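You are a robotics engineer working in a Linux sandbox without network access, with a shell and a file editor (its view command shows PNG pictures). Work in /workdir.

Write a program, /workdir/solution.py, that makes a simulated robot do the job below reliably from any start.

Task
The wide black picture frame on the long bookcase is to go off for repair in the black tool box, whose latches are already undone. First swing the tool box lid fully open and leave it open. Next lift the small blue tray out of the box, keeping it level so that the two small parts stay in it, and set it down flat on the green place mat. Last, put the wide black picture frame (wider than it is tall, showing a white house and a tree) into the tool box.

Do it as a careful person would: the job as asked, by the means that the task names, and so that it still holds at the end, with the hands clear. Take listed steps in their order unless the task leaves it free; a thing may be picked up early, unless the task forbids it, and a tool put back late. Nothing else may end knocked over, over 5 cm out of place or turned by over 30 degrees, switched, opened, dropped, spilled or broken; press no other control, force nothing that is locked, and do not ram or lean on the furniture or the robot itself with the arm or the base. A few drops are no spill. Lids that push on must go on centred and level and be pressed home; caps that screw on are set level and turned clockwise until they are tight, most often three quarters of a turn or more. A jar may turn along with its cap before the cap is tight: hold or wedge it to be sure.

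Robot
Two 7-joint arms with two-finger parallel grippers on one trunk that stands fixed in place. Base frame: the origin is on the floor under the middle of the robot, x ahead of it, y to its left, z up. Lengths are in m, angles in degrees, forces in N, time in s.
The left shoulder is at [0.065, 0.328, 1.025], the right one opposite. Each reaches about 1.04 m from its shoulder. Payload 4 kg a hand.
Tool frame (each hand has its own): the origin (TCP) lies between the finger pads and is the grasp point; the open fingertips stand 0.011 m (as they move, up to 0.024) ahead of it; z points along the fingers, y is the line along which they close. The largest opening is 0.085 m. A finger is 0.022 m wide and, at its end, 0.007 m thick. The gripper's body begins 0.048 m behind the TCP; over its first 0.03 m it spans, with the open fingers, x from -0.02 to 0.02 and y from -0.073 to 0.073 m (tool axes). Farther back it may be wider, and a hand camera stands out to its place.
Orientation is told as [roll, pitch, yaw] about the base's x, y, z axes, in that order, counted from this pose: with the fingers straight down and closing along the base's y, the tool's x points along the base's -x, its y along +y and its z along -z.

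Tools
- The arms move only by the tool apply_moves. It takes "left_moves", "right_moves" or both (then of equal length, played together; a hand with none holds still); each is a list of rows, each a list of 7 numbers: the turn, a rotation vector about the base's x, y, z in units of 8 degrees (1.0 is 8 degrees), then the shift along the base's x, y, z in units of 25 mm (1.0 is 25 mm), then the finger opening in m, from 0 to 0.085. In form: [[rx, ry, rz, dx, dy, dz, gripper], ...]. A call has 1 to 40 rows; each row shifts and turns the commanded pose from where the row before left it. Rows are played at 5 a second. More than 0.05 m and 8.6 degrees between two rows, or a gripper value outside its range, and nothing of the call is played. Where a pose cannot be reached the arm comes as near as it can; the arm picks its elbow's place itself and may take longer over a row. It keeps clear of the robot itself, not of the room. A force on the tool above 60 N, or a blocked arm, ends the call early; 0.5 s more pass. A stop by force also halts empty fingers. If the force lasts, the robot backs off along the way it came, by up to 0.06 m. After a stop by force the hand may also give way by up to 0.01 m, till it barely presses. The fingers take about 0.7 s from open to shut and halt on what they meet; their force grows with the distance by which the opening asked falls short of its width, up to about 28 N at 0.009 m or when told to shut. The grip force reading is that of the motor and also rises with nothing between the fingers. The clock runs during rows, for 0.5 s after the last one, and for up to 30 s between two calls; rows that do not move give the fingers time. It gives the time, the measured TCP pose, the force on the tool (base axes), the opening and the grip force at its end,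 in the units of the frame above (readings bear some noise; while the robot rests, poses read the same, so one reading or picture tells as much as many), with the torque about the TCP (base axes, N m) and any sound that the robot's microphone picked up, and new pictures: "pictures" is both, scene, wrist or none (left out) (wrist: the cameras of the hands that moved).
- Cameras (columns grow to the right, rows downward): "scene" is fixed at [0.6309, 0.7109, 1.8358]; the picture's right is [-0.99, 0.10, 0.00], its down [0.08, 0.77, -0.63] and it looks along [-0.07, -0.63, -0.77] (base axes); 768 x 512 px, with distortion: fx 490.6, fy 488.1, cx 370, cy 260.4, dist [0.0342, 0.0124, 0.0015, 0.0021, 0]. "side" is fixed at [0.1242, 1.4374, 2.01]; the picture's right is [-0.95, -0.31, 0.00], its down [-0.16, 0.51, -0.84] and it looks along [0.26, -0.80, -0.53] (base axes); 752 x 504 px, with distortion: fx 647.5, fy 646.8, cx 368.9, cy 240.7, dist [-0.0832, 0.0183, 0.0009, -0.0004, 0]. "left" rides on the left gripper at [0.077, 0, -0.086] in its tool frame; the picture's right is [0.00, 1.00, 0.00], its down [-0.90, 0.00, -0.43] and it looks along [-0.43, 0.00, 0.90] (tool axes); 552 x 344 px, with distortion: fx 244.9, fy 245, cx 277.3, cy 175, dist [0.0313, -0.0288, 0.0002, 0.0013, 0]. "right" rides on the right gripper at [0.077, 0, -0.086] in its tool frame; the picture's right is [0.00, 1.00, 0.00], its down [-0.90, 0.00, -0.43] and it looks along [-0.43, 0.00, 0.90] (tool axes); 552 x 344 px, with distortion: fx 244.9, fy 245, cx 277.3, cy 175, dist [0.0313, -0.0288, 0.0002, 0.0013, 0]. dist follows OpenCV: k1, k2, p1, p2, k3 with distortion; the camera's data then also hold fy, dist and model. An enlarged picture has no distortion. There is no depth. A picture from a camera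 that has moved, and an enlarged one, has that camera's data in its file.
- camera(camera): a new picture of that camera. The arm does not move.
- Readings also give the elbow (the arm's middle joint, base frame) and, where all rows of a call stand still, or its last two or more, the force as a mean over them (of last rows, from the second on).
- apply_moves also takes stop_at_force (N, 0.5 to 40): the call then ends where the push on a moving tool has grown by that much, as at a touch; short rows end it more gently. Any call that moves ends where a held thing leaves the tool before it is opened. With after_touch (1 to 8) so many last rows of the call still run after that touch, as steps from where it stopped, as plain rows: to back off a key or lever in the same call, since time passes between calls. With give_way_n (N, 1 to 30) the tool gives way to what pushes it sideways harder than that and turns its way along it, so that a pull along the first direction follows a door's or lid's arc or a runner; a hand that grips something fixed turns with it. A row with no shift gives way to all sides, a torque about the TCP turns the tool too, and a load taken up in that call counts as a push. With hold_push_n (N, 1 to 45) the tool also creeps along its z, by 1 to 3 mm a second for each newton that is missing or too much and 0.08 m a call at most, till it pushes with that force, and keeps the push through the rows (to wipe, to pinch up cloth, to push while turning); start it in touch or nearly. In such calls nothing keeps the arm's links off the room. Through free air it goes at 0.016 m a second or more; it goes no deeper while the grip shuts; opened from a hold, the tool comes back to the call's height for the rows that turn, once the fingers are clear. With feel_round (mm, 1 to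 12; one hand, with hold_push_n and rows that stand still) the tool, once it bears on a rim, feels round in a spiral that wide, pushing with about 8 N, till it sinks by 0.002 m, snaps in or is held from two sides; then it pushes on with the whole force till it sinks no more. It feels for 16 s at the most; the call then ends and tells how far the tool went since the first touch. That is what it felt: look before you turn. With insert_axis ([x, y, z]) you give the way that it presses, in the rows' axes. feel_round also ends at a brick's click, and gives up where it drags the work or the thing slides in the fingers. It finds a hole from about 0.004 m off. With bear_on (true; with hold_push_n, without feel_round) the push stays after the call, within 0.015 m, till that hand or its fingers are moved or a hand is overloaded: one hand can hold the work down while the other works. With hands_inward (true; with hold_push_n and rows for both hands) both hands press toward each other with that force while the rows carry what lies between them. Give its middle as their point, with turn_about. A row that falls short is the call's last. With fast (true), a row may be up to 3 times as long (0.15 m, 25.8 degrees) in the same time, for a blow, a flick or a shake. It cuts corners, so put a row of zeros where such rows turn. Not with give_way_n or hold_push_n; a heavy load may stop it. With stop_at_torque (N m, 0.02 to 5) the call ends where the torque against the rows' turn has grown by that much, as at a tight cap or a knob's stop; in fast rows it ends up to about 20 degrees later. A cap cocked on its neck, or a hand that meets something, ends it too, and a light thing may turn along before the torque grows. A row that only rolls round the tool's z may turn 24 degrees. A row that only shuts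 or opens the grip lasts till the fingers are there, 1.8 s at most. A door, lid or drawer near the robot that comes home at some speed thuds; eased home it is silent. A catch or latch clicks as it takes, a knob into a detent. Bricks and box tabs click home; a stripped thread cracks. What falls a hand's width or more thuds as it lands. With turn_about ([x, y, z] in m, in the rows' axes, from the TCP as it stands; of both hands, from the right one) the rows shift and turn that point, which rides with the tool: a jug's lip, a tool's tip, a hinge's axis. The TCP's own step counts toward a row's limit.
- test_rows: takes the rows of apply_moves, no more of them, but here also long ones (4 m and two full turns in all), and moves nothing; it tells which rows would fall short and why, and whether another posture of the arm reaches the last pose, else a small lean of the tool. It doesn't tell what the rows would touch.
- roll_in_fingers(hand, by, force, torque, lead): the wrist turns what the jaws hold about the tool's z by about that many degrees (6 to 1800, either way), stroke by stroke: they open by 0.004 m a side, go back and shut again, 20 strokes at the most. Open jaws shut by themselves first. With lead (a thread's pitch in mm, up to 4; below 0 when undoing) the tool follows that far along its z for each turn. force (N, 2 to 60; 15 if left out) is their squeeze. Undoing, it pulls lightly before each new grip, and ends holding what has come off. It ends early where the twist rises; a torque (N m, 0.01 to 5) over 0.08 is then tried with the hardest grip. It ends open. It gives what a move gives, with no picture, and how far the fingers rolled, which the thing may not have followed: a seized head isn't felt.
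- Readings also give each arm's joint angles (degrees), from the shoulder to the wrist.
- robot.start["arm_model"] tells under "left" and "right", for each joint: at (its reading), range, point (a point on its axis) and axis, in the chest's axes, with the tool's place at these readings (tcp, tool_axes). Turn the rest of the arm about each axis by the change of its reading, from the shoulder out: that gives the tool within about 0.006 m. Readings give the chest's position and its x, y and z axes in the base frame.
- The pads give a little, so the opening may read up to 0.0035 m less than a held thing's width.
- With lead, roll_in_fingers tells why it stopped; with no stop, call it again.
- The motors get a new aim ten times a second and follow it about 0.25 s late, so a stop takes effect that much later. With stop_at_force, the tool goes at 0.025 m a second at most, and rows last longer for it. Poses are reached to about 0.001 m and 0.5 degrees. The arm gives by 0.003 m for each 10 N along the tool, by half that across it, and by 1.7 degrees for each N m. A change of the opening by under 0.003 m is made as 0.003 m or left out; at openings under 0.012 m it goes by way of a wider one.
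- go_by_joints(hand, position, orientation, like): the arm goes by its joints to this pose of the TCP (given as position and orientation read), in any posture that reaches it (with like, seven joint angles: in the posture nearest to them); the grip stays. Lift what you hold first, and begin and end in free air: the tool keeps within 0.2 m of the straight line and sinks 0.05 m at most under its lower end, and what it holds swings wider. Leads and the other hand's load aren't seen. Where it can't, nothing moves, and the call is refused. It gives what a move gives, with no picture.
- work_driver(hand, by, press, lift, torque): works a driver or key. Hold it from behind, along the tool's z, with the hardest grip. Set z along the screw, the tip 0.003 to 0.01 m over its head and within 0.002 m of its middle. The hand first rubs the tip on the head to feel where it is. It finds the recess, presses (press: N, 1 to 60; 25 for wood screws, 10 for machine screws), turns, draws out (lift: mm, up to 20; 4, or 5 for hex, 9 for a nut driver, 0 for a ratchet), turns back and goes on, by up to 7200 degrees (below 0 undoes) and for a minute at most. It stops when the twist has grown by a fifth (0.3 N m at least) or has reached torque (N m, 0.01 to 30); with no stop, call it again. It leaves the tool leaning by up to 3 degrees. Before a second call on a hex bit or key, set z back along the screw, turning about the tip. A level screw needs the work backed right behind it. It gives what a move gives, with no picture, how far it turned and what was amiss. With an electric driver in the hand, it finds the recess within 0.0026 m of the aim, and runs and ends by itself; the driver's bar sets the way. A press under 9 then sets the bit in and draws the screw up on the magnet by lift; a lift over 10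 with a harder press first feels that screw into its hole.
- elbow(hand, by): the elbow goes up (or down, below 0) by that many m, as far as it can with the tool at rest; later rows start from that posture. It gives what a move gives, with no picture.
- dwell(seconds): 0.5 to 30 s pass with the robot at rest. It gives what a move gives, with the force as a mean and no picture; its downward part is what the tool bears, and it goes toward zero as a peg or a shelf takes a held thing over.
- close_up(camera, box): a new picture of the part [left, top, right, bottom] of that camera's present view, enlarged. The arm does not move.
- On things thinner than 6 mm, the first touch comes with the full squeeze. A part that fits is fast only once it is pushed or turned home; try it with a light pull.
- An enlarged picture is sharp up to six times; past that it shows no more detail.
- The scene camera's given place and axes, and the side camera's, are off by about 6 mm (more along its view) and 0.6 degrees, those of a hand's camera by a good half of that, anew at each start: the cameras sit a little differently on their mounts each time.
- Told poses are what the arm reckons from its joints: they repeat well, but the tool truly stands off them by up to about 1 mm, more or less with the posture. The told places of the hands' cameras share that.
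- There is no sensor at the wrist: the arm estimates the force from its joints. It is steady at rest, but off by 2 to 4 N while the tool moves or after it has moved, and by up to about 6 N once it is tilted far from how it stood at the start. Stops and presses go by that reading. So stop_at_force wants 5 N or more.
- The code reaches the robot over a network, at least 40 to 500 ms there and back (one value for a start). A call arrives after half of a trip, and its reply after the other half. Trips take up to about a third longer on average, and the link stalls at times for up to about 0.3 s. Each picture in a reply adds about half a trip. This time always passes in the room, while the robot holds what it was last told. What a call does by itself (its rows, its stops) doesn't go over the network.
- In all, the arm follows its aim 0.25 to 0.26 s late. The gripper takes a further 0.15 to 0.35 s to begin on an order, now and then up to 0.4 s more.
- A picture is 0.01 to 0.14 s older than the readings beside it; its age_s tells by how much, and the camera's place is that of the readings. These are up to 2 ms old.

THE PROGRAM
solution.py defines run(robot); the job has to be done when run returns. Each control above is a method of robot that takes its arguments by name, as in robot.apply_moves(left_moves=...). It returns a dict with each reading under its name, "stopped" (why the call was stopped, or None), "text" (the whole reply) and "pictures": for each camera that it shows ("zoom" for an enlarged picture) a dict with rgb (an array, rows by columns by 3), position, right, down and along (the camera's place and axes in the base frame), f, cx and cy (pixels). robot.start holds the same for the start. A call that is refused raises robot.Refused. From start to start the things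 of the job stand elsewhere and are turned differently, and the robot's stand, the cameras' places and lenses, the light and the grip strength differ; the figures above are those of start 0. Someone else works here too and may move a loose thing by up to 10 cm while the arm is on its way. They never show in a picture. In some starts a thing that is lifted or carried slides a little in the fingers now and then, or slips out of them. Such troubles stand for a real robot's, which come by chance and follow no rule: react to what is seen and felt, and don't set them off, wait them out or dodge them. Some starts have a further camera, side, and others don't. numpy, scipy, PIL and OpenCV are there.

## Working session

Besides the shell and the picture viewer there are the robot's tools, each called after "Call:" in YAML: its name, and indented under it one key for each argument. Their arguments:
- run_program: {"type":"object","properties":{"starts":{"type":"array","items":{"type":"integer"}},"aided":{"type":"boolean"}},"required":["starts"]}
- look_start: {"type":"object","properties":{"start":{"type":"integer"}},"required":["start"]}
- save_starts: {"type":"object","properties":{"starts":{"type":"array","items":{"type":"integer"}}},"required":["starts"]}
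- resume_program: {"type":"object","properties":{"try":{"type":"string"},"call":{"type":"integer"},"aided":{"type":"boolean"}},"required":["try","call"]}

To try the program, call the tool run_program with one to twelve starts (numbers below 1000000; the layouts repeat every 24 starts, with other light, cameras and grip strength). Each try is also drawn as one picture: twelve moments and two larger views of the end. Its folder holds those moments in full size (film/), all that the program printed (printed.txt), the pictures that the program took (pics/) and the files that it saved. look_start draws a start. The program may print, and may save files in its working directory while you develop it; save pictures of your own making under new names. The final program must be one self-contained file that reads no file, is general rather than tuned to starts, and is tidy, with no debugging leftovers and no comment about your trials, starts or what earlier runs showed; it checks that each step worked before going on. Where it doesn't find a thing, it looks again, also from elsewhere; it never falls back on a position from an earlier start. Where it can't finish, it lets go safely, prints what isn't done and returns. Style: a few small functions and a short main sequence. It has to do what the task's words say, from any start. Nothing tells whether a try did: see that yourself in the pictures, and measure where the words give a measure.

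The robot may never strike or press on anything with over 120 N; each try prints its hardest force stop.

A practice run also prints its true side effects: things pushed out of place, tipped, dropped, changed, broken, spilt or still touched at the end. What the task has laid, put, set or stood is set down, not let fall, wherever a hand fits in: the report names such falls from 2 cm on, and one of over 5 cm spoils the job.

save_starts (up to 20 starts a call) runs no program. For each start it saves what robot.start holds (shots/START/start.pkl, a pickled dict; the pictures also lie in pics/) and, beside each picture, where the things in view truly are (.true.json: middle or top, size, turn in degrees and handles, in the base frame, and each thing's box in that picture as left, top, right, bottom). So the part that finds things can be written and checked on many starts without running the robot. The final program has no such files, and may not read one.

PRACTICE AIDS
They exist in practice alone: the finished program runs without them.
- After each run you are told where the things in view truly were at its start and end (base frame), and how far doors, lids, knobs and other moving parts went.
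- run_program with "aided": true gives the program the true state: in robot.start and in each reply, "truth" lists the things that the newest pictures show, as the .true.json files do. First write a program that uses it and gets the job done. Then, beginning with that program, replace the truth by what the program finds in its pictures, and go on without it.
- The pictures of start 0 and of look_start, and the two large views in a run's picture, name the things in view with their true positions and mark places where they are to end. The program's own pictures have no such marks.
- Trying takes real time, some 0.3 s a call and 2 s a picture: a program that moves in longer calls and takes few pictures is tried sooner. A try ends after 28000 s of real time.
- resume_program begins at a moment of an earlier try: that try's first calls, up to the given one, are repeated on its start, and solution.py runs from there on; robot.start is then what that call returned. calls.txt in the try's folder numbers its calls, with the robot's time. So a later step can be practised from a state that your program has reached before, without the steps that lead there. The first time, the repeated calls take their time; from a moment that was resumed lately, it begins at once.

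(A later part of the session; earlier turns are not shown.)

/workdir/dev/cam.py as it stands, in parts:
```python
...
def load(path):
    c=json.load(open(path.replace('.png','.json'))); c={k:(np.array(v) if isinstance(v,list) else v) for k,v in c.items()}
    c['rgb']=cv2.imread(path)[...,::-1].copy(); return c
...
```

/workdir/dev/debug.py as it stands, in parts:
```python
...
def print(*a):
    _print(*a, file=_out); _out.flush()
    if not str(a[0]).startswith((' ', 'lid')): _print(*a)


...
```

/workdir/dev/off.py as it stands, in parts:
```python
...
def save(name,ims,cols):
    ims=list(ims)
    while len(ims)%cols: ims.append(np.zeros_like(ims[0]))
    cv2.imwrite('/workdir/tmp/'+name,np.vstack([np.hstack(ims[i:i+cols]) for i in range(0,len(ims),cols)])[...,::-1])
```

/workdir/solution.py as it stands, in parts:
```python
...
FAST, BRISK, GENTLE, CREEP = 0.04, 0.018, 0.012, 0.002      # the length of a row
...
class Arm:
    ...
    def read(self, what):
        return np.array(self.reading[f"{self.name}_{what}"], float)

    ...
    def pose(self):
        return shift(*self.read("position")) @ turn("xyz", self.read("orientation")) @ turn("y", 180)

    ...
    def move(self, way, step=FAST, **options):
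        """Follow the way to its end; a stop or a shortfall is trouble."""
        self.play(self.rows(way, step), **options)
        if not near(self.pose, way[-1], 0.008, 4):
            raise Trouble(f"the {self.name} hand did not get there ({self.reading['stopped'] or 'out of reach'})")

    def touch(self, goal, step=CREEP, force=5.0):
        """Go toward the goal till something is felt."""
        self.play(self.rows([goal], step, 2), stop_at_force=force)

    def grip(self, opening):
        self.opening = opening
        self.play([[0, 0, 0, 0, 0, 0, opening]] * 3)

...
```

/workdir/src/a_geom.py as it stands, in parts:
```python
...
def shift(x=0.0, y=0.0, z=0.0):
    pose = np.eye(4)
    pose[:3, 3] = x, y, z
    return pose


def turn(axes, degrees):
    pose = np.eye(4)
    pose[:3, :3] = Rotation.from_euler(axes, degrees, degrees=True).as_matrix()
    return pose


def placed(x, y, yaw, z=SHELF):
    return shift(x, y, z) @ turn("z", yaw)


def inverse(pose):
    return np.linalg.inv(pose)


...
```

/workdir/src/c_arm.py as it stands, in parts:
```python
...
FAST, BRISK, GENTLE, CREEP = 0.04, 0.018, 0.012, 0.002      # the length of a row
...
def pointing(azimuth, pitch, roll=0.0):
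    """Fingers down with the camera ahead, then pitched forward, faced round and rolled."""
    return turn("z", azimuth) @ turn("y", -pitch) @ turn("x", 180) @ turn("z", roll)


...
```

View /workdir/tmp/j3a.png

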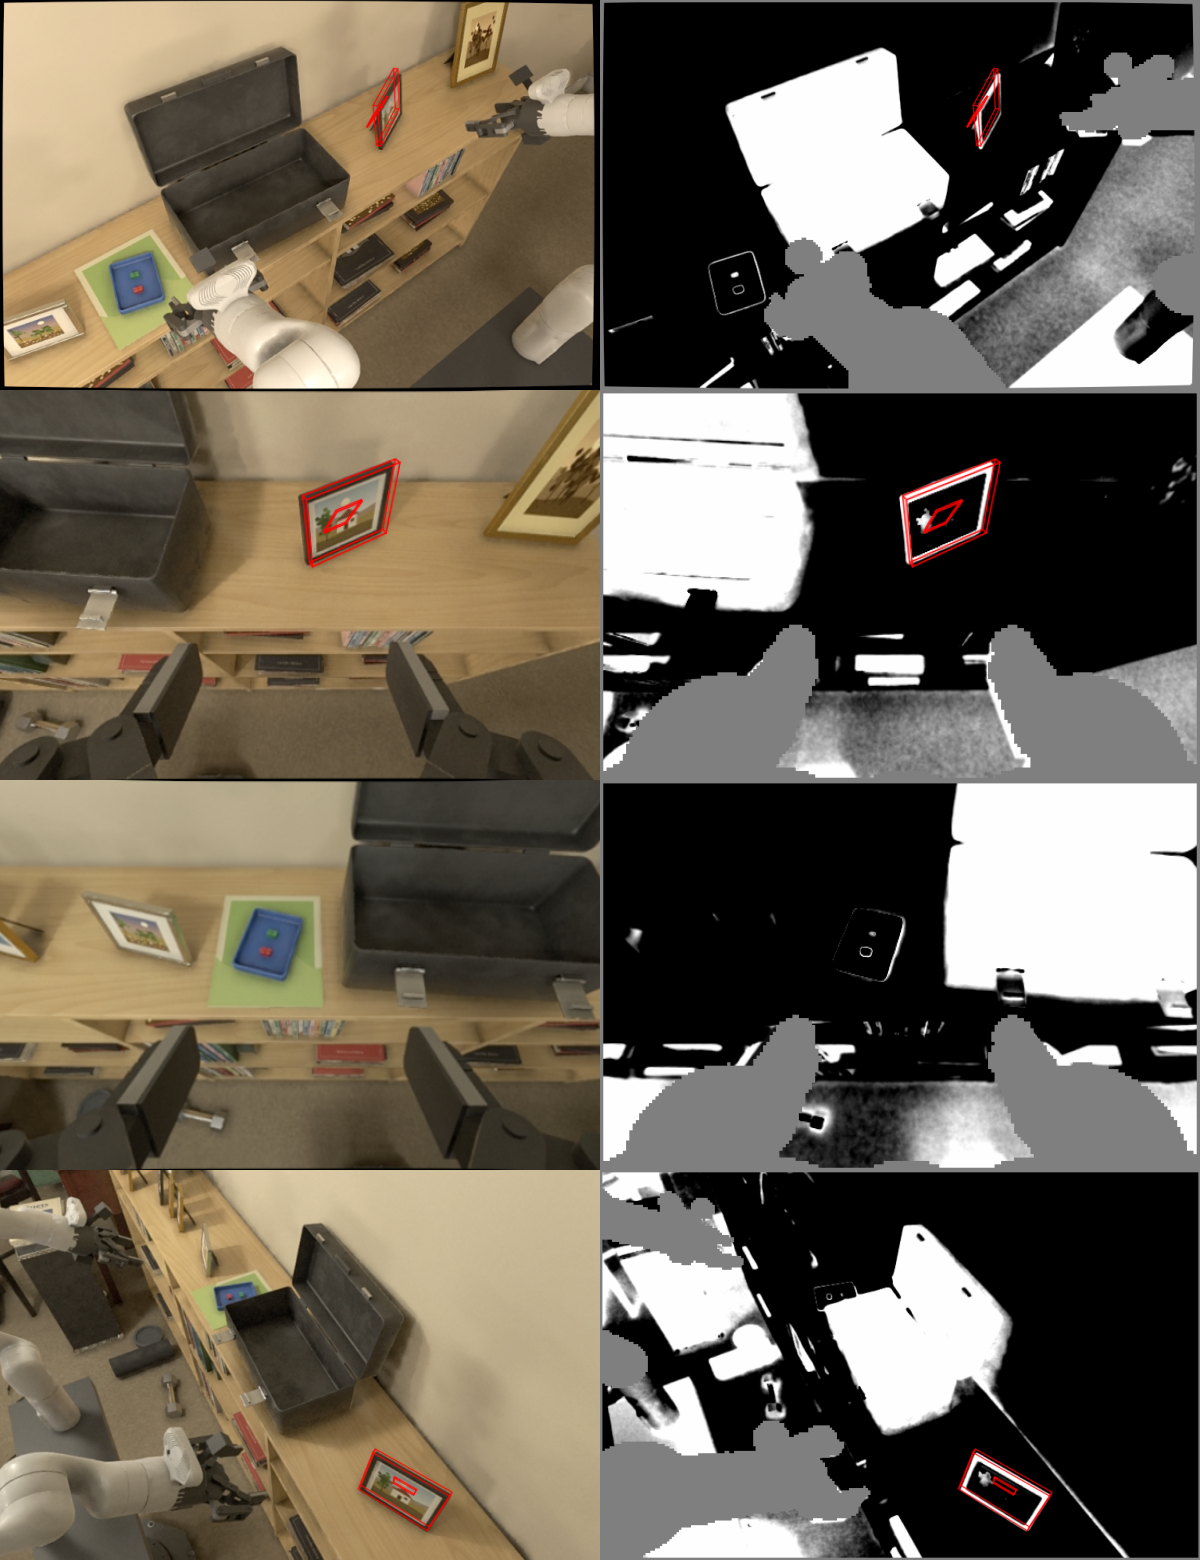

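View /workdir/tmp/j3b.png

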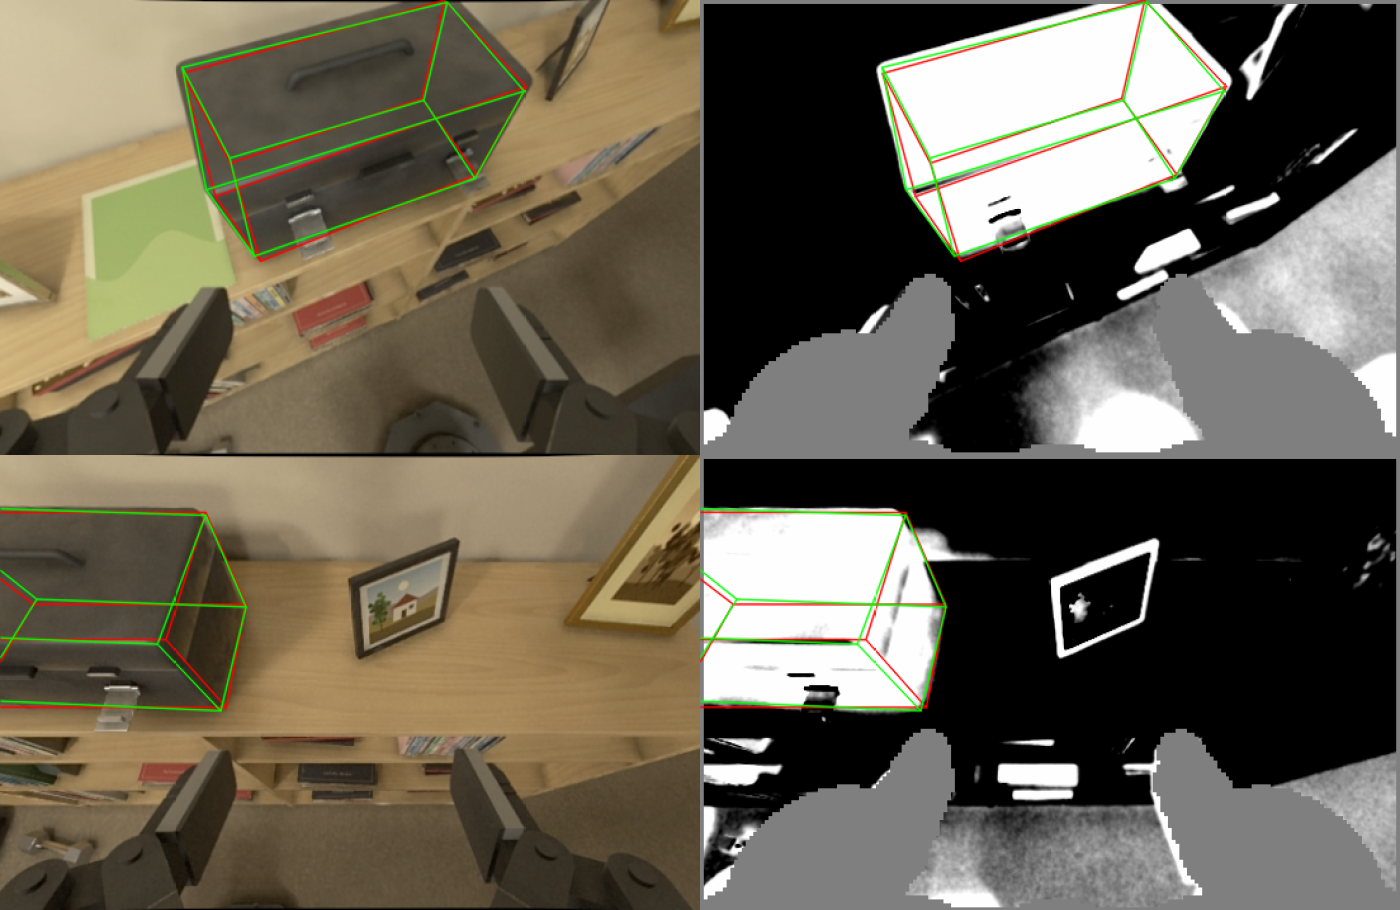

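```bash
cd /workdir && cat > tmp/j4.py <<'E'
import sys; sys.path.insert(0,'/workdir/dev')
from off import *
L=pickle.load(open('runs/014_start17/log.pkl','rb'))
ims=[]
for n in (65,67,68,69,70,82):
    r=L[n][2]; ims.append(r['pictures']['left']['rgb'])
    print(n,[(t['name'],t['centre'],t.get('yaw'),t.get('tilt')) for t in r['truth'] if t['name'] in('fader cap','label dish')], r['text'][-200:] if n==68 else '')
save('j4.png',ims,3)
E
python3 tmp/j4.py; ls runs/014_start17 runs/014_start17/film; grep held runs/013_start17/log.txt | head -6; grep -c . runs/014_start17/calls.txt; sed -n 66,70p runs/014_start17/calls.txt | cut -c1-300
```

```text
65 [('label dish', [0.631, 0.062, 0.944], -90.0, 0), ('fader cap', [0.631, 0.082, 0.944], -90.0, 0), ('fader cap', [0.631, 0.042, 0.944], -90.0, 0)] 
67 [('label dish', [0.631, 0.068, 0.944], -91.0, 0), ('fader cap', [0.631, 0.088, 0.944], -91.0, 0), ('fader cap', [0.631, 0.048, 0.944], -91.0, 0)] 
68 [('label dish', [0.622, 0.397, 1.081], 1.0, 6), ('fader cap', [0.659, 0.407, 1.077], -139.0, 95), ('fader cap', [0.676, 0.409, 1.076], 0.0, 6)] ht_elbow: [-0.139, -0.3311, 1.3963]
left joints allow a turn about the tool's z of: [280.0, -100.0]
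chest position: [-0.0, -0.0, 1.0247]
chest axes: [[1.0, 0.0, 0.0], [0.0, 1.0, 0.0], [0.0, 0.0, 1.0]]
69 [('label dish', [0.622, 0.396, 0.958], 2.0, 5), ('fader cap', [0.659, 0.406, 0.955], -140.0, 95), ('fader cap', [0.676, 0.409, 0.953], 1.0, 5)] 
70 [('label dish', [0.624, 0.396, 0.944], 1.0, 2), ('fader cap', [0.661, 0.406, 0.944], -89.0, 91), ('fader cap', [0.678, 0.408, 0.944], 0.0, 2)] 
82 [('label dish', [0.624, 0.396, 0.943], 1.0, 0), ('fader cap', [0.661, 0.406, 0.943], -158.0, 90), ('fader cap', [0.678, 0.409, 0.943], 0.0, 0)] 
runs/014_start17:
calls.txt
film
film.png
log.pkl
log.txt
pics
printed.txt
solution.py

runs/014_start17/film:
00_0s.png
01_20s.png
02_39s.png
03_58s.png
04_88s.png
05_94s.png
06_109s.png
07_138s.png
08_160s.png
09_180s.png
10_204s.png
11_232s.png
  #21 l t45 n3 p[ 497.    67.2 1066.2] o[   2   76 -179] F[0.7 3.4 1.9] op61.2 q[ -73  -36 -112  131  -56  -30    4]  stopped in row 2 (left hand): the held thing left the tool; the comman 
  #24 l t50 n3 p[ 501.4   67.3 1067. ] o[  0  76 180] F[-0.5  2.8  0.6] op60.5 q[ -74  -36 -112  130  -56  -30    5]  stopped in row 2 (left hand): the held thing left the tool; the comman 
  #27 l t54 n3 p[ 505.4   69.3 1066.3] o[  0  76 180] F[0.2 4.  0. ] op56.2 q[ -76  -35 -114  130  -55  -31    5]  stopped in row 3 (left hand): the held thing left the tool; the comman 
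  #30 l t59 n3 p[ 509.8   68.4 1066.5] o[  0  76 180] F[0.5 3.5 0.4] op57.3 q[ -77  -35 -114  130  -54  -31    4]  stopped in row 1 (left hand): the held thing left the tool; the comman 
  #33 l t64 n3 p[ 514.1   69.2 1066.6] o[  0  76 179] F[ 1.2  0.9 -0.6] op60.8 q[ -78  -36 -114  129  -53  -30    4]  stopped in row 3 (left hand): the held thing left the tool; the comman 
      held [('label dis', [-18.0, -65.0, -21.0], 0)]
113
66 120.7 s apply_moves
67 122.6 s apply_moves
68 128.3 s apply_moves
69 134.1 s apply_moves
70 137.6 s apply_moves
```

View /workdir/tmp/j4.png

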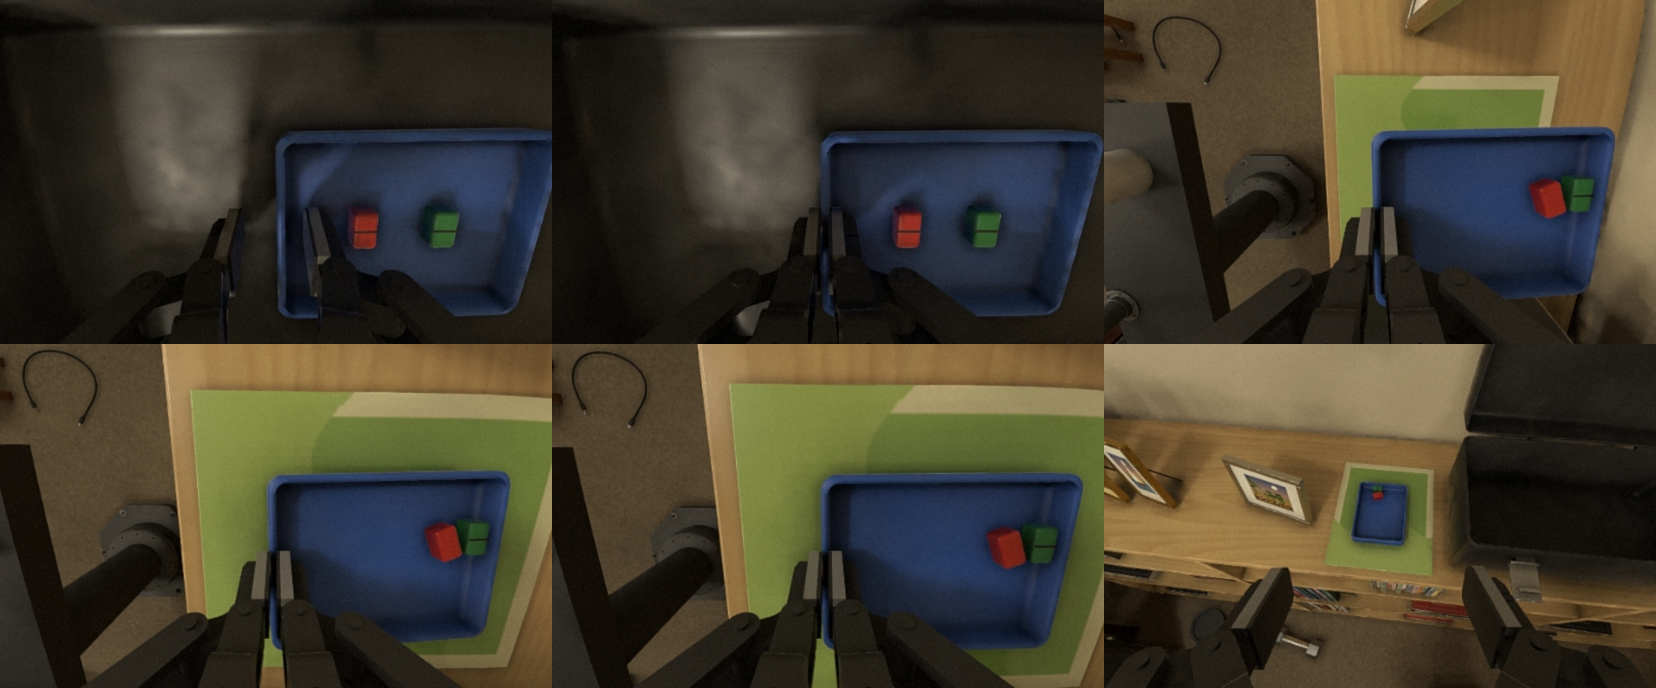

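```bash
cd /workdir && cat > tmp/j5.py <<'E'
import sys; sys.path.insert(0,'/workdir/dev')
from off import *
for run in sys.argv[1:]:
    L=pickle.load(open(f'{run}/log.pkl','rb')); out=[]; first=None
    for n,(name,k,r) in enumerate(L):
        if name!='apply_moves' or 'truth' not in r: continue
        h='left' if 'left_moves' in k else 'right'
        tr=[t for t in r['truth'] if t['name']=='label dish']
        if not tr or r[h+'_opening']>0.008: continue
        t=tr[0]; P=shift(*r[h+'_position'])@turn('xyz',r[h+'_orientation'])@turn('y',180)
        rel=(inverse(P)@np.r_[t['centre'],1])[:3]*1000
        if np.linalg.norm(rel)>120: continue
        TP=placed(*t['centre'][:2],t['yaw']+90,t['centre'][2])
        caps=[int(round(1000*(inverse(TP)@np.r_[c['centre'],1])[1])) for c in r['truth'] if c['name']=='fader cap']
        s='%s t%s c%s'%(rel.round().astype(int),t['tilt'],sorted(caps))
        if not out or s!=out[-1]: out.append(s)
    print(run[5:],' | '.join(out[:4]))
E
python3 tmp/j5.py runs/01[2-4]_*
```

```text
012_start1 [-7 63 20] t0 c[-20, 19] | [-8 63 20] t0 c[-21, 19] | [-9 63 24] t2 c[-19, 20] | [-9 63 30] t5 c[-20, 20]
012_start11 [-9 63 20] t0 c[-19, 21] | [-8 63 20] t0 c[-20, 20] | [-8 63 21] t1 c[-20, 20] | [-8 63 21] t0 c[-20, 20]
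012_start20 [-3 62 22] t0 c[-20, 20] | [-3 63 23] t0 c[-20, 21] | [-4 63 27] t1 c[-20, 20] | [-4 63 26] t1 c[-20, 21]
012_start9 [-6 63 20] t0 c[-20, 20]
013_start10 [-6 64 22] t0 c[-20, 20] | [-6 63 22] t0 c[-20, 20] | [-6 64 22] t0 c[-19, 20] | [-7 64 22] t1 c[-20, 21]
013_start12 [-10  63  20] t0 c[-20, 20] | [-10  63  20] t1 c[-20, 20] | [-11  62  20] t0 c[-20, 20] | [-10  63  20] t1 c[-21, 20]
013_start13 [-8 63 20] t0 c[-20, 20] | [-8 63 19] t0 c[-20, 20] | [-9 64 20] t0 c[-20, 20] | [-9 63 20] t1 c[-20, 20]
013_start14 [-6 62 21] t0 c[-20, 20] | [-6 63 21] t1 c[-20, 20] | [-7 63 20] t1 c[-20, 20] | [-7 63 21] t0 c[-21, 20]
013_start15 [-2 63 21] t0 c[-20, 20] | [-3 63 21] t0 c[-21, 20] | [-3 63 22] t0 c[-20, 20] | [-3 62 22] t0 c[-21, 19]
013_start16 [-6 63 22] t0 c[-20, 20] | [-6 63 22] t1 c[-20, 20] | [-6 64 23] t1 c[-20, 20] | [-5 63 22] t1 c[-20, 21]
013_start17 [-22  65  18] t0 c[-20, 20] | [-22  64  18] t0 c[-20, 20] | [-22  64  18] t1 c[-20, 21] | [-22  63  18] t1 c[-20, 20]
013_start18 [-12  63  18] t0 c[-21, 19] | [-12  64  18] t0 c[-20, 20] | [-12  63  18] t0 c[-21, 19] | [-12  62  23] t4 c[-21, 19]
013_start19 [-6 62 22] t0 c[-20, 20] | [-6 63 21] t0 c[-20, 20] | [-6 63 23] t0 c[-19, 20] | [-6 63 22] t0 c[-20, 20]
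013_start21 [ -8 -63  20] t0 c[-20, 20] | [ -8 -63  20] t1 c[-19, 21] | [ -9 -63  20] t0 c[-20, 20] | [ -8 -63  21] t1 c[-20, 20]
013_start7 [-9 62 21] t0 c[-20, 20] | [-9 63 21] t1 c[-20, 20] | [-9 63 20] t0 c[-20, 21] | [-9 63 21] t0 c[-20, 20]
013_start9 [-10  63  20] t0 c[-20, 20] | [-10  63  20] t1 c[-20, 20] | [-10  63  20] t1 c[-20, 21] | [-10  64  20] t0 c[-20, 20]
014_start17 [-2 64 22] t0 c[-20, 20] | [-5 63 35] t6 c[-54, -37] | [-5 62 35] t5 c[-54, -37] | [-4 64 31] t2 c[-54, -37]
014_start20 [-2 63 22] t0 c[-20, 21] | [-2 63 26] t1 c[-19, 21] | [-3 62 27] t1 c[-20, 20] | [-2 62 26] t1 c[-21, 20]
014_start22 [-1 63 21] t0 c[-20, 20] | [-2 63 22] t0 c[-20, 20] | [-2 63 24] t1 c[-20, 20] | [-2 63 24] t0 c[-20, 20]
014_start23 [-10  63  20] t0 c[-19, 21] | [-11  63  22] t2 c[-20, 21] | [-11  63  22] t2 c[-19, 21] | [-10  63  21] t2 c[-20, 21]
```

```bash
cd /workdir && python3 - <<'E'
import pickle
L=pickle.load(open('runs/014_start17/log.pkl','rb'))
rows=[[round(x,5) for x in r] for r in L[68][1]['left_moves']]
print(L[68][2]['text'][:700])
open('solution.py','w').write('''import numpy as np, pickle
ROWS=%r
def run(robot):
    log=[]
    for i in range(0,len(ROWS),3):
        r=robot.apply_moves(left_moves=ROWS[i:i+3],pictures='wrist'); log.append(r)
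        print(i,r['time'],r['left_position'],r['left_opening'],r['left_gripper_force'],r['left_contact_force'],r['stopped'],[(t['name'][:5],(1000*(np.array(t['centre'])-r['left_position'])).round().tolist(),t['tilt']) for t in r['truth'] if t['name'] in('fader cap','label dish')])
    pickle.dump(log,open('log.pkl','wb'))
'''%rows)
E
```

```text
time: 128.3
left_position: [0.5587, 0.3948, 1.1161]
left_orientation: [-0.1, 9.7, -89.1]
left_contact_force: [0.9, 2.0, -1.4]
left_wrist_torque: [-0.35, 0.17, -0.05]
left_opening: 0.0039
left_gripper_force: 24.4
left_joint angles: [4.3, 26.3, 10.8, 60.4, 4.9, 93.0, -85.3]
left_elbow: [0.2472, 0.3209, 1.402]
right_position: [0.4152, -0.328, 1.2602]
right_orientation: [-0.1, 52.0, 179.8]
right_contact_force: [0.2, -0.3, -2.1]
right_wrist_torque: [-0.1, -0.03, 0.16]
right_opening: 0.085
right_gripper_force: 0.0
right_joint angles: [-1.2, -28.1, -0.6, 108.1, -0.9, 48.0, 0.6]
right_elbow: [-0.139, -0.3311, 1.3963]
left joints allow a turn about the tool's z of: [280.0, -100.0]
chest position: [-0
```

Call:
resume_program:
  try: "runs/014_start17"
  call: 67
  aided: true

```text
start 17: the program ran to its end; ended at 135 s after 8 calls; force stops 0; side effects: label dish is still touched; picture: runs/015_start17/film.png
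truly, at the start (base frame, m): tool box lid middle [0.627, 0.06, 1.095], turned to -0.0 degrees (shut 0.0, open 100.0); cork place mat middle [0.63, 0.39, 0.931], turned -90.0 degrees; picture frame middle [0.559, -0.321, 1.002], turned 131.0 degrees; tool box left latch middle [0.497, 0.172, 1.02], turned to 90.0 degrees (shut 0.0, open 90.0); tool box right latch middle [0.497, -0.052, 1.02], turned to 90.0 degrees (shut 0.0, open 90.0); disc case middle [0.578, 0.341, 0.812], turned -90.0 degrees; disc case middle [0.577, 0.377, 0.812], turned -90.0 degrees; disc case middle [0.579, 0.305, 0.812], turned -90.0 degrees; disc case middle [0.582, 0.317, 0.812], turned -90.0 degrees; disc case middle [0.583, 0.353, 0.812], turned -90.0 degrees; disc case middle [0.581, 0.293, 0.812], turned -90.0 degrees; disc case middle [0.586, 0.329, 0.812], turned -90.0 degrees; disc case middle [0.585, 0.365, 0.812], turned -90.0 degrees; disc case middle [0.579, 0.269, 0.812], turned -90.0 degrees; disc case middle [0.58, 0.401, 0.812], turned -90.0 degrees; disc case middle [0.585, 0.389, 0.812], turned -90.0 degrees
truly, at the end (base frame, m): tool box lid middle [0.797, 0.062, 1.153], turned to 100.0 degrees (shut 0.0, open 100.0); label dish middle [0.621, 0.397, 1.08], turned 1.0 degrees; cork place mat middle [0.63, 0.39, 0.931], turned -90.0 degrees; picture frame middle [0.559, -0.321, 1.002], turned 131.0 degrees; gig box top [0.631, 0.062, 0.934], turned -90.0 degrees; fader cap middle [0.658, 0.404, 1.077], turned 22.0 degrees; fader cap middle [0.675, 0.413, 1.075], turned 1.0 degrees; tool box left latch middle [0.499, 0.175, 1.02], turned to 90.0 degrees (shut 0.0, open 90.0); picture frame middle [0.625, 0.599, 0.99], turned -104.0 degrees; disc case middle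 [0.58, 0.401, 0.812], turned -90.0 degrees; disc case middle [0.577, 0.377, 0.812], turned -90.0 degrees; disc case middle [0.583, 0.353, 0.812], turned -90.0 degrees; disc case middle [0.578, 0.341, 0.812], turned -90.0 degrees; disc case middle [0.582, 0.317, 0.812], turned -90.0 degrees; disc case middle [0.579, 0.305, 0.812], turned -90.0 degrees; disc case middle [0.581, 0.293, 0.812], turned -90.0 degrees
truly, parts that move: tool box lid turns from 0 (shut) to 100 (open) degrees: -0 at the start, -0 to 100 on the way, 100 at the end; tool box left latch turns from 0 (shut) to 90 (open) degrees: 90 at the start, 90 to 90 on the way, 90 at the end; tool box right latch turns from 0 (shut) to 90 (open) degrees: 90 at the start, 90 to 90 on the way, 90 at the end
0 124.2 [0.6258, 0.1315, 1.0124] 0.0039 24.2 [-0.5, 2.4, -1.0] None [('label', [1.0, -64.0, -22.0], 1), ('fader', [1.0, -45.0, -22.0], 1), ('fader', [1.0, -84.0, -22.0], 1)]
3 125.9 [0.6195, 0.1316, 1.0652] 0.0039 24.8 [-0.7, 1.1, -2.0] None [('label', [1.0, -65.0, -29.0], 4), ('fader', [8.0, -102.0, -29.0], 4), ('fader', [17.0, -120.0, -30.0], 4)]
6 127.4 [0.6147, 0.1318, 1.1175] 0.0039 25.0 [0.4, 2.7, -2.6] None [('label', [1.0, -64.0, -30.0], 4), ('fader', [8.0, -102.0, -30.0], 4), ('fader', [17.0, -119.0, -31.0], 4)]
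9 128.8 [0.6031, 0.1842, 1.1168] 0.0043 24.6 [-1.4, -0.3, -1.6] None [('label', [21.0, -59.0, -35.0], 6), ('fader', [40.0, -93.0, -39.0], 6), ('fader', [54.0, -106.0, -40.0], 6)]
12 130.3 [0.5917, 0.2363, 1.1162] 0.0043 24.6 [-1.9, -0.5, -1.3] None [('label', [38.0, -50.0, -35.0], 6), ('fader', [66.0, -76.0, -39.0], 6), ('fader', [84.0, -84.0, -40.0], 6)]
15 131.8 [0.5811, 0.2895, 1.1169] 0.0043 24.5 [0.1, 2.5, -2.9] None [('label', [52.0, -35.0, -35.0], 6), ('fader', [87.0, -51.0, -39.0], 6), ('fader', [106.0, -54.0, -40.0], 6)]
18 133.3 [0.5699, 0.3415, 1.1163] 0.0043 24.7 [-0.5, 1.6, -1.8] None [('label', [60.0, -18.0, -35.0], 6), ('fader', [98.0, -23.0, -39.0], 6), ('fader', [117.0, -19.0, -41.0], 6)]
21 134.8 [0.5585, 0.3945, 1.1159] 0.0043 24.6 [-0.8, 1.9, -2.3] None [('label', [62.0, 3.0, -36.0], 6), ('fader', [100.0, 11.0, -39.0], 6), ('fader', [117.0, 19.0, -41.0], 6)]
```

```bash
cd /workdir && cat > dev/exp.sh <<'E'
#!/bin/bash
# dev/exp.sh file : library + an experiment's own run()
cd /workdir; cat src/[a-e]_*.py dev/exp_lib.py $1 > solution.py; python3 -m py_compile solution.py; rm -rf __pycache__
E
chmod +x dev/exp.sh
cat > dev/exp_lib.py <<'E'


import pickle
np.set_printoptions(suppress=True, precision=1, linewidth=220)
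def state(robot, arm, tag=''):
    r = robot.camera(camera=arm.name); tr = r['truth']
    t = [t for t in tr if t['name'] == 'label dish']
    if not t: print(tag, 'no tray'); return
    t = t[0]; TP = placed(*t['centre'][:2], t['yaw'] + 90, t['centre'][2])
    print(tag, 'hand', (arm.pose[:3, 3] * 1000).round(), 'op %.1f' % (1000 * arm.read('opening')), 'rel', ((inverse(arm.pose) @ TP)[:3, 3] * 1000).round(), 'tilt', t['tilt'],
          [((1000 * (inverse(TP) @ np.r_[c['centre'], 1])[:2]).round().tolist(), c['tilt']) for c in tr if c['name'] == 'fader cap'], arm.reading['stopped'] or '')
    return TP
class Resumed:
    def __init__(s, robot): s.r = robot; s.Refused = robot.Refused; s.start = dict(robot.start); s.start.setdefault('arm_model', {h: {'point': [0, [0.065, y, 0]]} for h, y in (('left', .328), ('right', -.328))})
    def __getattr__(s, n): return getattr(s.r, n)
E
cat > tmp/e1.py <<'E'
def run(robot):
    robot = Resumed(robot); arm = Arm(robot, 'left'); arm.opening = 0.032
    arm.touch(shift(z=-0.006) @ arm.pose, 0.001); state(robot, arm, 'down')
    arm.grip(0.0); state(robot, arm, 'shut')
    p = arm.pose
    for z in (0.05, 0.1, 0.15):
        arm.move([shift(-0.1 * z, 0, z) @ p], BRISK); state(robot, arm, 'up')
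    for y in (0.05, 0.1, 0.15):
        arm.move([shift(-0.015, y, 0.15) @ p], BRISK); state(robot, arm, 'side')
E
dev/exp.sh tmp/e1.py
```

```text
(no output)
```

Call:
resume_program:
  try: "runs/014_start17"
  call: 66
  aided: true

```text
start 17: the program ran to its end; ended at 137 s after 16 calls; force stops 0; side effects: cap part tipped; label dish is still touched; picture: runs/016_start17/film.png
truly, at the start (base frame, m): tool box lid middle [0.627, 0.06, 1.095], turned to -0.0 degrees (shut 0.0, open 100.0); cork place mat middle [0.63, 0.39, 0.931], turned -90.0 degrees; picture frame middle [0.559, -0.321, 1.002], turned 131.0 degrees; tool box left latch middle [0.497, 0.172, 1.02], turned to 90.0 degrees (shut 0.0, open 90.0); tool box right latch middle [0.497, -0.052, 1.02], turned to 90.0 degrees (shut 0.0, open 90.0); disc case middle [0.578, 0.341, 0.812], turned -90.0 degrees; disc case middle [0.577, 0.377, 0.812], turned -90.0 degrees; disc case middle [0.579, 0.305, 0.812], turned -90.0 degrees; disc case middle [0.582, 0.317, 0.812], turned -90.0 degrees; disc case middle [0.583, 0.353, 0.812], turned -90.0 degrees; disc case middle [0.581, 0.293, 0.812], turned -90.0 degrees; disc case middle [0.586, 0.329, 0.812], turned -90.0 degrees; disc case middle [0.585, 0.365, 0.812], turned -90.0 degrees; disc case middle [0.579, 0.269, 0.812], turned -90.0 degrees; disc case middle [0.58, 0.401, 0.812], turned -90.0 degrees; disc case middle [0.585, 0.389, 0.812], turned -90.0 degrees
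truly, at the end (base frame, m): tool box lid middle [0.797, 0.062, 1.153], turned to 100.0 degrees (shut 0.0, open 100.0); label dish middle [0.618, 0.217, 1.083], turned -90.0 degrees; cork place mat middle [0.63, 0.39, 0.931], turned -90.0 degrees; picture frame middle [0.559, -0.321, 1.002], turned 131.0 degrees; gig box top [0.631, 0.062, 0.934], turned -90.0 degrees; fader cap middle [0.616, 0.186, 1.082], turned 158.0 degrees; fader cap middle [0.629, 0.162, 1.081], turned -92.0 degrees; tool box left latch middle [0.499, 0.175, 1.02], turned to 90.0 degrees (shut 0.0, open 90.0); tool box middle [0.629, 0.062, 0.994], turned -90.0 degrees; disc case middle [0.581, 0.293, 0.812], turned -90.0 degrees; disc case middle [0.579, 0.269, 0.812], turned -90.0 degrees; disc case middle [0.578, 0.257, 0.812], turned -90.0 degrees; disc case middle [0.579, 0.305, 0.812], turned -90.0 degrees; disc case middle [0.581, 0.245, 0.812], turned -90.0 degrees; disc case middle [0.582, 0.317, 0.812], turned -90.0 degrees; disc case middle [0.578, 0.341, 0.812], turned -90.0 degrees
truly, parts that move: tool box lid turns from 0 (shut) to 100 (open) degrees: -0 at the start, -0 to 100 on the way, 100 at the end; tool box left latch turns from 0 (shut) to 90 (open) degrees: 90 at the start, 90 to 90 on the way, 90 at the end; tool box right latch turns from 0 (shut) to 90 (open) degrees: 90 at the start, 90 to 90 on the way, 90 at the end
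down hand [629. 132. 963.] op 32.0 rel [-1. 70. 19.] tilt 0 [([0.0, 20.0], 0), ([0.0, -20.0], 0)] 
shut hand [630. 131. 964.] op 3.9 rel [-1. 64. 20.] tilt 0 [([-0.0, 22.0], 0), ([0.0, -18.0], 0)] 
up hand [ 624.  132. 1010.] op 3.9 rel [-1. 65. 21.] tilt 0 [([-0.0, 22.0], 0), ([0.0, -18.0], 0)] 
up hand [ 621.  131. 1064.] op 3.9 rel [-2. 64. 25.] tilt 2 [([-1.0, -31.0], 178), ([12.0, -55.0], 2)] 
up hand [ 615.  131. 1114.] op 3.9 rel [-2. 64. 25.] tilt 2 [([-2.0, -30.0], 178), ([11.0, -54.0], 2)] 
side hand [ 614.  181. 1115.] op 3.9 rel [-2. 64. 26.] tilt 2 [([-1.0, -30.0], 178), ([12.0, -54.0], 2)] 
side hand [ 614.  232. 1113.] op 3.9 rel [-2. 65. 31.] tilt 3 [([-2.0, -30.0], 177), ([11.0, -54.0], 3)] 
side hand [ 615.  280. 1115.] op 3.9 rel [-2. 63. 32.] tilt 3 [([-2.0, -31.0], 177), ([11.0, -55.0], 3)]
```

```bash
cd /workdir && cat > tmp/e2.py <<'E'
def run(robot):
    robot = Resumed(robot); arm = Arm(robot, 'left'); arm.opening = 0.024
    TP = placed(0.631, 0.062, 0, 0.934)
    # far long wall, entered leaning, then drawn toward the middle with open fingers
    held = shift(0.048, 0, 0.031) @ pointing(-90, 10)
    lean = held @ shift(z=-0.004) @ turn('x', 14)
    if (TP @ lean)[0, 2] < 0: lean = held @ shift(z=-0.004) @ turn('x', -14)
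    arm.move([shift(z=0.16) @ arm.pose], GENTLE)
    arm.move([shift(z=0.16) @ TP @ lean], GENTLE)
    arm.move([TP @ lean @ shift(z=-0.09), TP @ lean], GENTLE, stop_at_force=12.0); state(robot, arm, 'astride')
    arm.move([shift(-0.036) @ TP @ held], 0.004); state(robot, arm, 'drawn')
    arm.grip(0.0); state(robot, arm, 'shut')
    p = arm.pose
    for z in (0.05, 0.1, 0.15):
        arm.move([shift(0, 0.1 * z, z) @ p], BRISK); state(robot, arm, 'up')
    for y in (0.05, 0.1, 0.15):
        arm.move([shift(-0.015, y, 0.15) @ p], BRISK); state(robot, arm, 'side')
E
dev/exp.sh tmp/e2.py
```

```text
(no output)
```

Call:
resume_program:
  try: "runs/014_start17"
  call: 66
  aided: true

```text
start 17: the program ran to its end; ended at 154 s after 20 calls; force stops 0; side effects: label dish is still touched; picture: runs/017_start17/film.png
truly, at the start (base frame, m): tool box lid middle [0.627, 0.06, 1.095], turned to -0.0 degrees (shut 0.0, open 100.0); cork place mat middle [0.63, 0.39, 0.931], turned -90.0 degrees; picture frame middle [0.559, -0.321, 1.002], turned 131.0 degrees; tool box left latch middle [0.497, 0.172, 1.02], turned to 90.0 degrees (shut 0.0, open 90.0); tool box right latch middle [0.497, -0.052, 1.02], turned to 90.0 degrees (shut 0.0, open 90.0); disc case middle [0.578, 0.341, 0.812], turned -90.0 degrees; disc case middle [0.577, 0.377, 0.812], turned -90.0 degrees; disc case middle [0.579, 0.305, 0.812], turned -90.0 degrees; disc case middle [0.582, 0.317, 0.812], turned -90.0 degrees; disc case middle [0.583, 0.353, 0.812], turned -90.0 degrees; disc case middle [0.581, 0.293, 0.812], turned -90.0 degrees; disc case middle [0.586, 0.329, 0.812], turned -90.0 degrees; disc case middle [0.585, 0.365, 0.812], turned -90.0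 degrees; disc case middle [0.579, 0.269, 0.812], turned -90.0 degrees; disc case middle [0.58, 0.401, 0.812], turned -90.0 degrees; disc case middle [0.585, 0.389, 0.812], turned -90.0 degrees
truly, at the end (base frame, m): tool box lid middle [0.797, 0.062, 1.153], turned to 100.0 degrees (shut 0.0, open 100.0); label dish middle [0.58, 0.212, 1.094], turned -90.0 degrees; cork place mat middle [0.63, 0.39, 0.931], turned -90.0 degrees; picture frame middle [0.559, -0.321, 1.002], turned 131.0 degrees; gig box top [0.631, 0.062, 0.934], turned -90.0 degrees; fader cap middle [0.58, 0.192, 1.094], turned -90.0 degrees; fader cap middle [0.58, 0.232, 1.094], turned -90.0 degrees; tool box left latch middle [0.499, 0.175, 1.02], turned to 90.0 degrees (shut 0.0, open 90.0); tool box middle [0.629, 0.062, 0.994], turned -90.0 degrees; tool box right latch middle [0.498, -0.049, 1.02], turned to 90.0 degrees (shut 0.0, open 90.0); disc case middle [0.581, 0.245, 0.812], turned -90.0 degrees; disc case middle [0.578, 0.257, 0.812], turned -90.0 degrees; disc case middle [0.579, 0.269, 0.812], turned -90.0 degrees; disc case middle [0.581, 0.293, 0.812], turned -90.0 degrees; disc case middle [0.579, 0.305, 0.812], turned -90.0 degrees; disc case middle [0.582, 0.317, 0.812], turned -90.0 degrees
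truly, parts that move: tool box lid turns from 0 (shut) to 100 (open) degrees: -0 at the start, -0 to 100 on the way, 100 at the end; tool box left latch turns from 0 (shut) to 90 (open) degrees: 90 at the start, 90 to 90 on the way, 90 at the end; tool box right latch turns from 0 (shut) to 90 (open) degrees: 90 at the start, 90 to 90 on the way, 90 at the end
astride hand [679.  62. 969.] op 24.2 rel [-4. 52. 12.] tilt 0 [([0.0, -20.0], 0), ([0.0, 20.0], 0)] 
drawn hand [642.  62. 965.] op 24.2 rel [-3. 38. 21.] tilt 0 [([1.0, -20.0], 0), ([1.0, 20.0], 0)] 
shut hand [643.  62. 965.] op 3.9 rel [-3. 48. 21.] tilt 0 [([-1.0, -20.0], 0), ([0.0, 20.0], 0)] 
up hand [ 643.   68. 1015.] op 3.9 rel [-3. 48. 21.] tilt 0 [([0.0, -20.0], 0), ([0.0, 20.0], 0)] 
up hand [ 643.   73. 1066.] op 3.9 rel [-2. 48. 21.] tilt 0 [([0.0, -19.0], 0), ([0.0, 20.0], 0)] 
up hand [ 643.   77. 1115.] op 3.9 rel [-3. 48. 21.] tilt 0 [([1.0, -20.0], 0), ([0.0, 20.0], 0)] 
side hand [ 628.  112. 1115.] op 3.9 rel [-4. 48. 21.] tilt 0 [([0.0, -20.0], 0), ([0.0, 20.0], 0)] 
side hand [ 628.  163. 1114.] op 3.9 rel [-3. 47. 22.] tilt 0 [([0.0, -20.0], 0), ([0.0, 20.0], 0)] 
side hand [ 627.  213. 1115.] op 3.9 rel [-3. 47. 21.] tilt 1 [([0.0, -20.0], 1), ([0.0, 20.0], 1)]
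```

```bash
cd /workdir && grep -n "left the tool\|look" runs/013_start9/log.txt | cut -c1-260 | tail -12; cat runs/013_start9/printed.txt | head; grep -n "left the tool" runs/012_start9/log.txt | cut -c1-200
```

```text
113:  #130 look [('tool box ', [0.799, 0.057, 1.153], 100.0), ('label dis', [0.629, 0.387, 0.943], 0), ('picture f', [0.765, -0.36, 0.946], 102)]
116:  #136 look [('tool box ', [0.799, 0.057, 1.153], 100.0), ('label dis', [0.629, 0.387, 0.943], 0), ('picture f', [0.765, -0.36, 0.946], 102)]
119:  #142 look [('tool box ', [0.799, 0.057, 1.153], 100.0), ('label dis', [0.629, 0.387, 0.943], 0), ('picture f', [0.765, -0.36, 0.946], 102)]
122:  #148 look [('tool box ', [0.799, 0.057, 1.153], 100.0), ('label dis', [0.629, 0.387, 0.943], 0), ('picture f', [0.765, -0.36, 0.946], 102)]
125:  #154 look [('tool box ', [0.799, 0.057, 1.153], 100.0), ('label dis', [0.629, 0.387, 0.943], 0), ('picture f', [0.765, -0.36, 0.946], 102)]
132:  #162 look [('tool box ', [0.799, 0.057, 1.153], 100.0), ('label dis', [0.629, 0.387, 0.943], 0), ('picture f', [0.765, -0.36, 0.946], 102)]
137:  #170 look [('tool box ', [0.799, 0.057, 1.153], 100.0), ('label dis', [0.629, 0.387, 0.943], 0), ('picture f', [0.765, -0.36, 0.946], 102)]
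140:  #176 look [('tool box ', [0.799, 0.057, 1.153], 100.0), ('label dis', [0.629, 0.387, 0.943], 0), ('picture f', [0.765, -0.36, 0.946], 102)]
143:  #182 look [('tool box ', [0.799, 0.057, 1.153], 100.0), ('label dis', [0.629, 0.387, 0.943], 0), ('picture f', [0.765, -0.36, 0.946], 102)]
146:  #188 look [('tool box ', [0.799, 0.057, 1.153], 100.0), ('label dis', [0.629, 0.387, 0.943], 0), ('picture f', [0.765, -0.36, 0.946], 102)]
149:  #194 look [('tool box ', [0.799, 0.057, 1.153], 100.0), ('label dis', [0.629, 0.387, 0.943], 0), ('picture f', [0.765, -0.36, 0.946], 102)]
152:  #200 look [('tool box ', [0.799, 0.057, 1.153], 100.0), ('label dis', [0.629, 0.387, 0.943], 0), ('picture f', [0.765, -0.36, 0.946], 102)]
stow_frame: the right hand did not get there (stopped in row 4 (right hand): the held thing left the tool; the commanded pose is now the measured one)
stow_frame: the right hand did not get there (stopped in row 8 (right hand): the held thing left the tool; the commanded pose is now the measured one)
stow_frame: the frame was not seen at the same place twice
stow_frame: the frame was not seen at the same place twice
Not done: put the frame in the box
66:  #81 l t156 n13 p[ 636.6  144.6 1091.2] o[   0   10 -180] F[ 1.9 -0.8  0. ] op0.0 q[ 15  36 -11  50  10  86 -23] {'pictures': 'wrist'} stopped in row 12 (left hand): the held thing left the tool; 
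69:move_tray: the left hand did not get there (stopped in row 12 (left hand): the held thing left the tool; the commanded pose is now the measured one)
```

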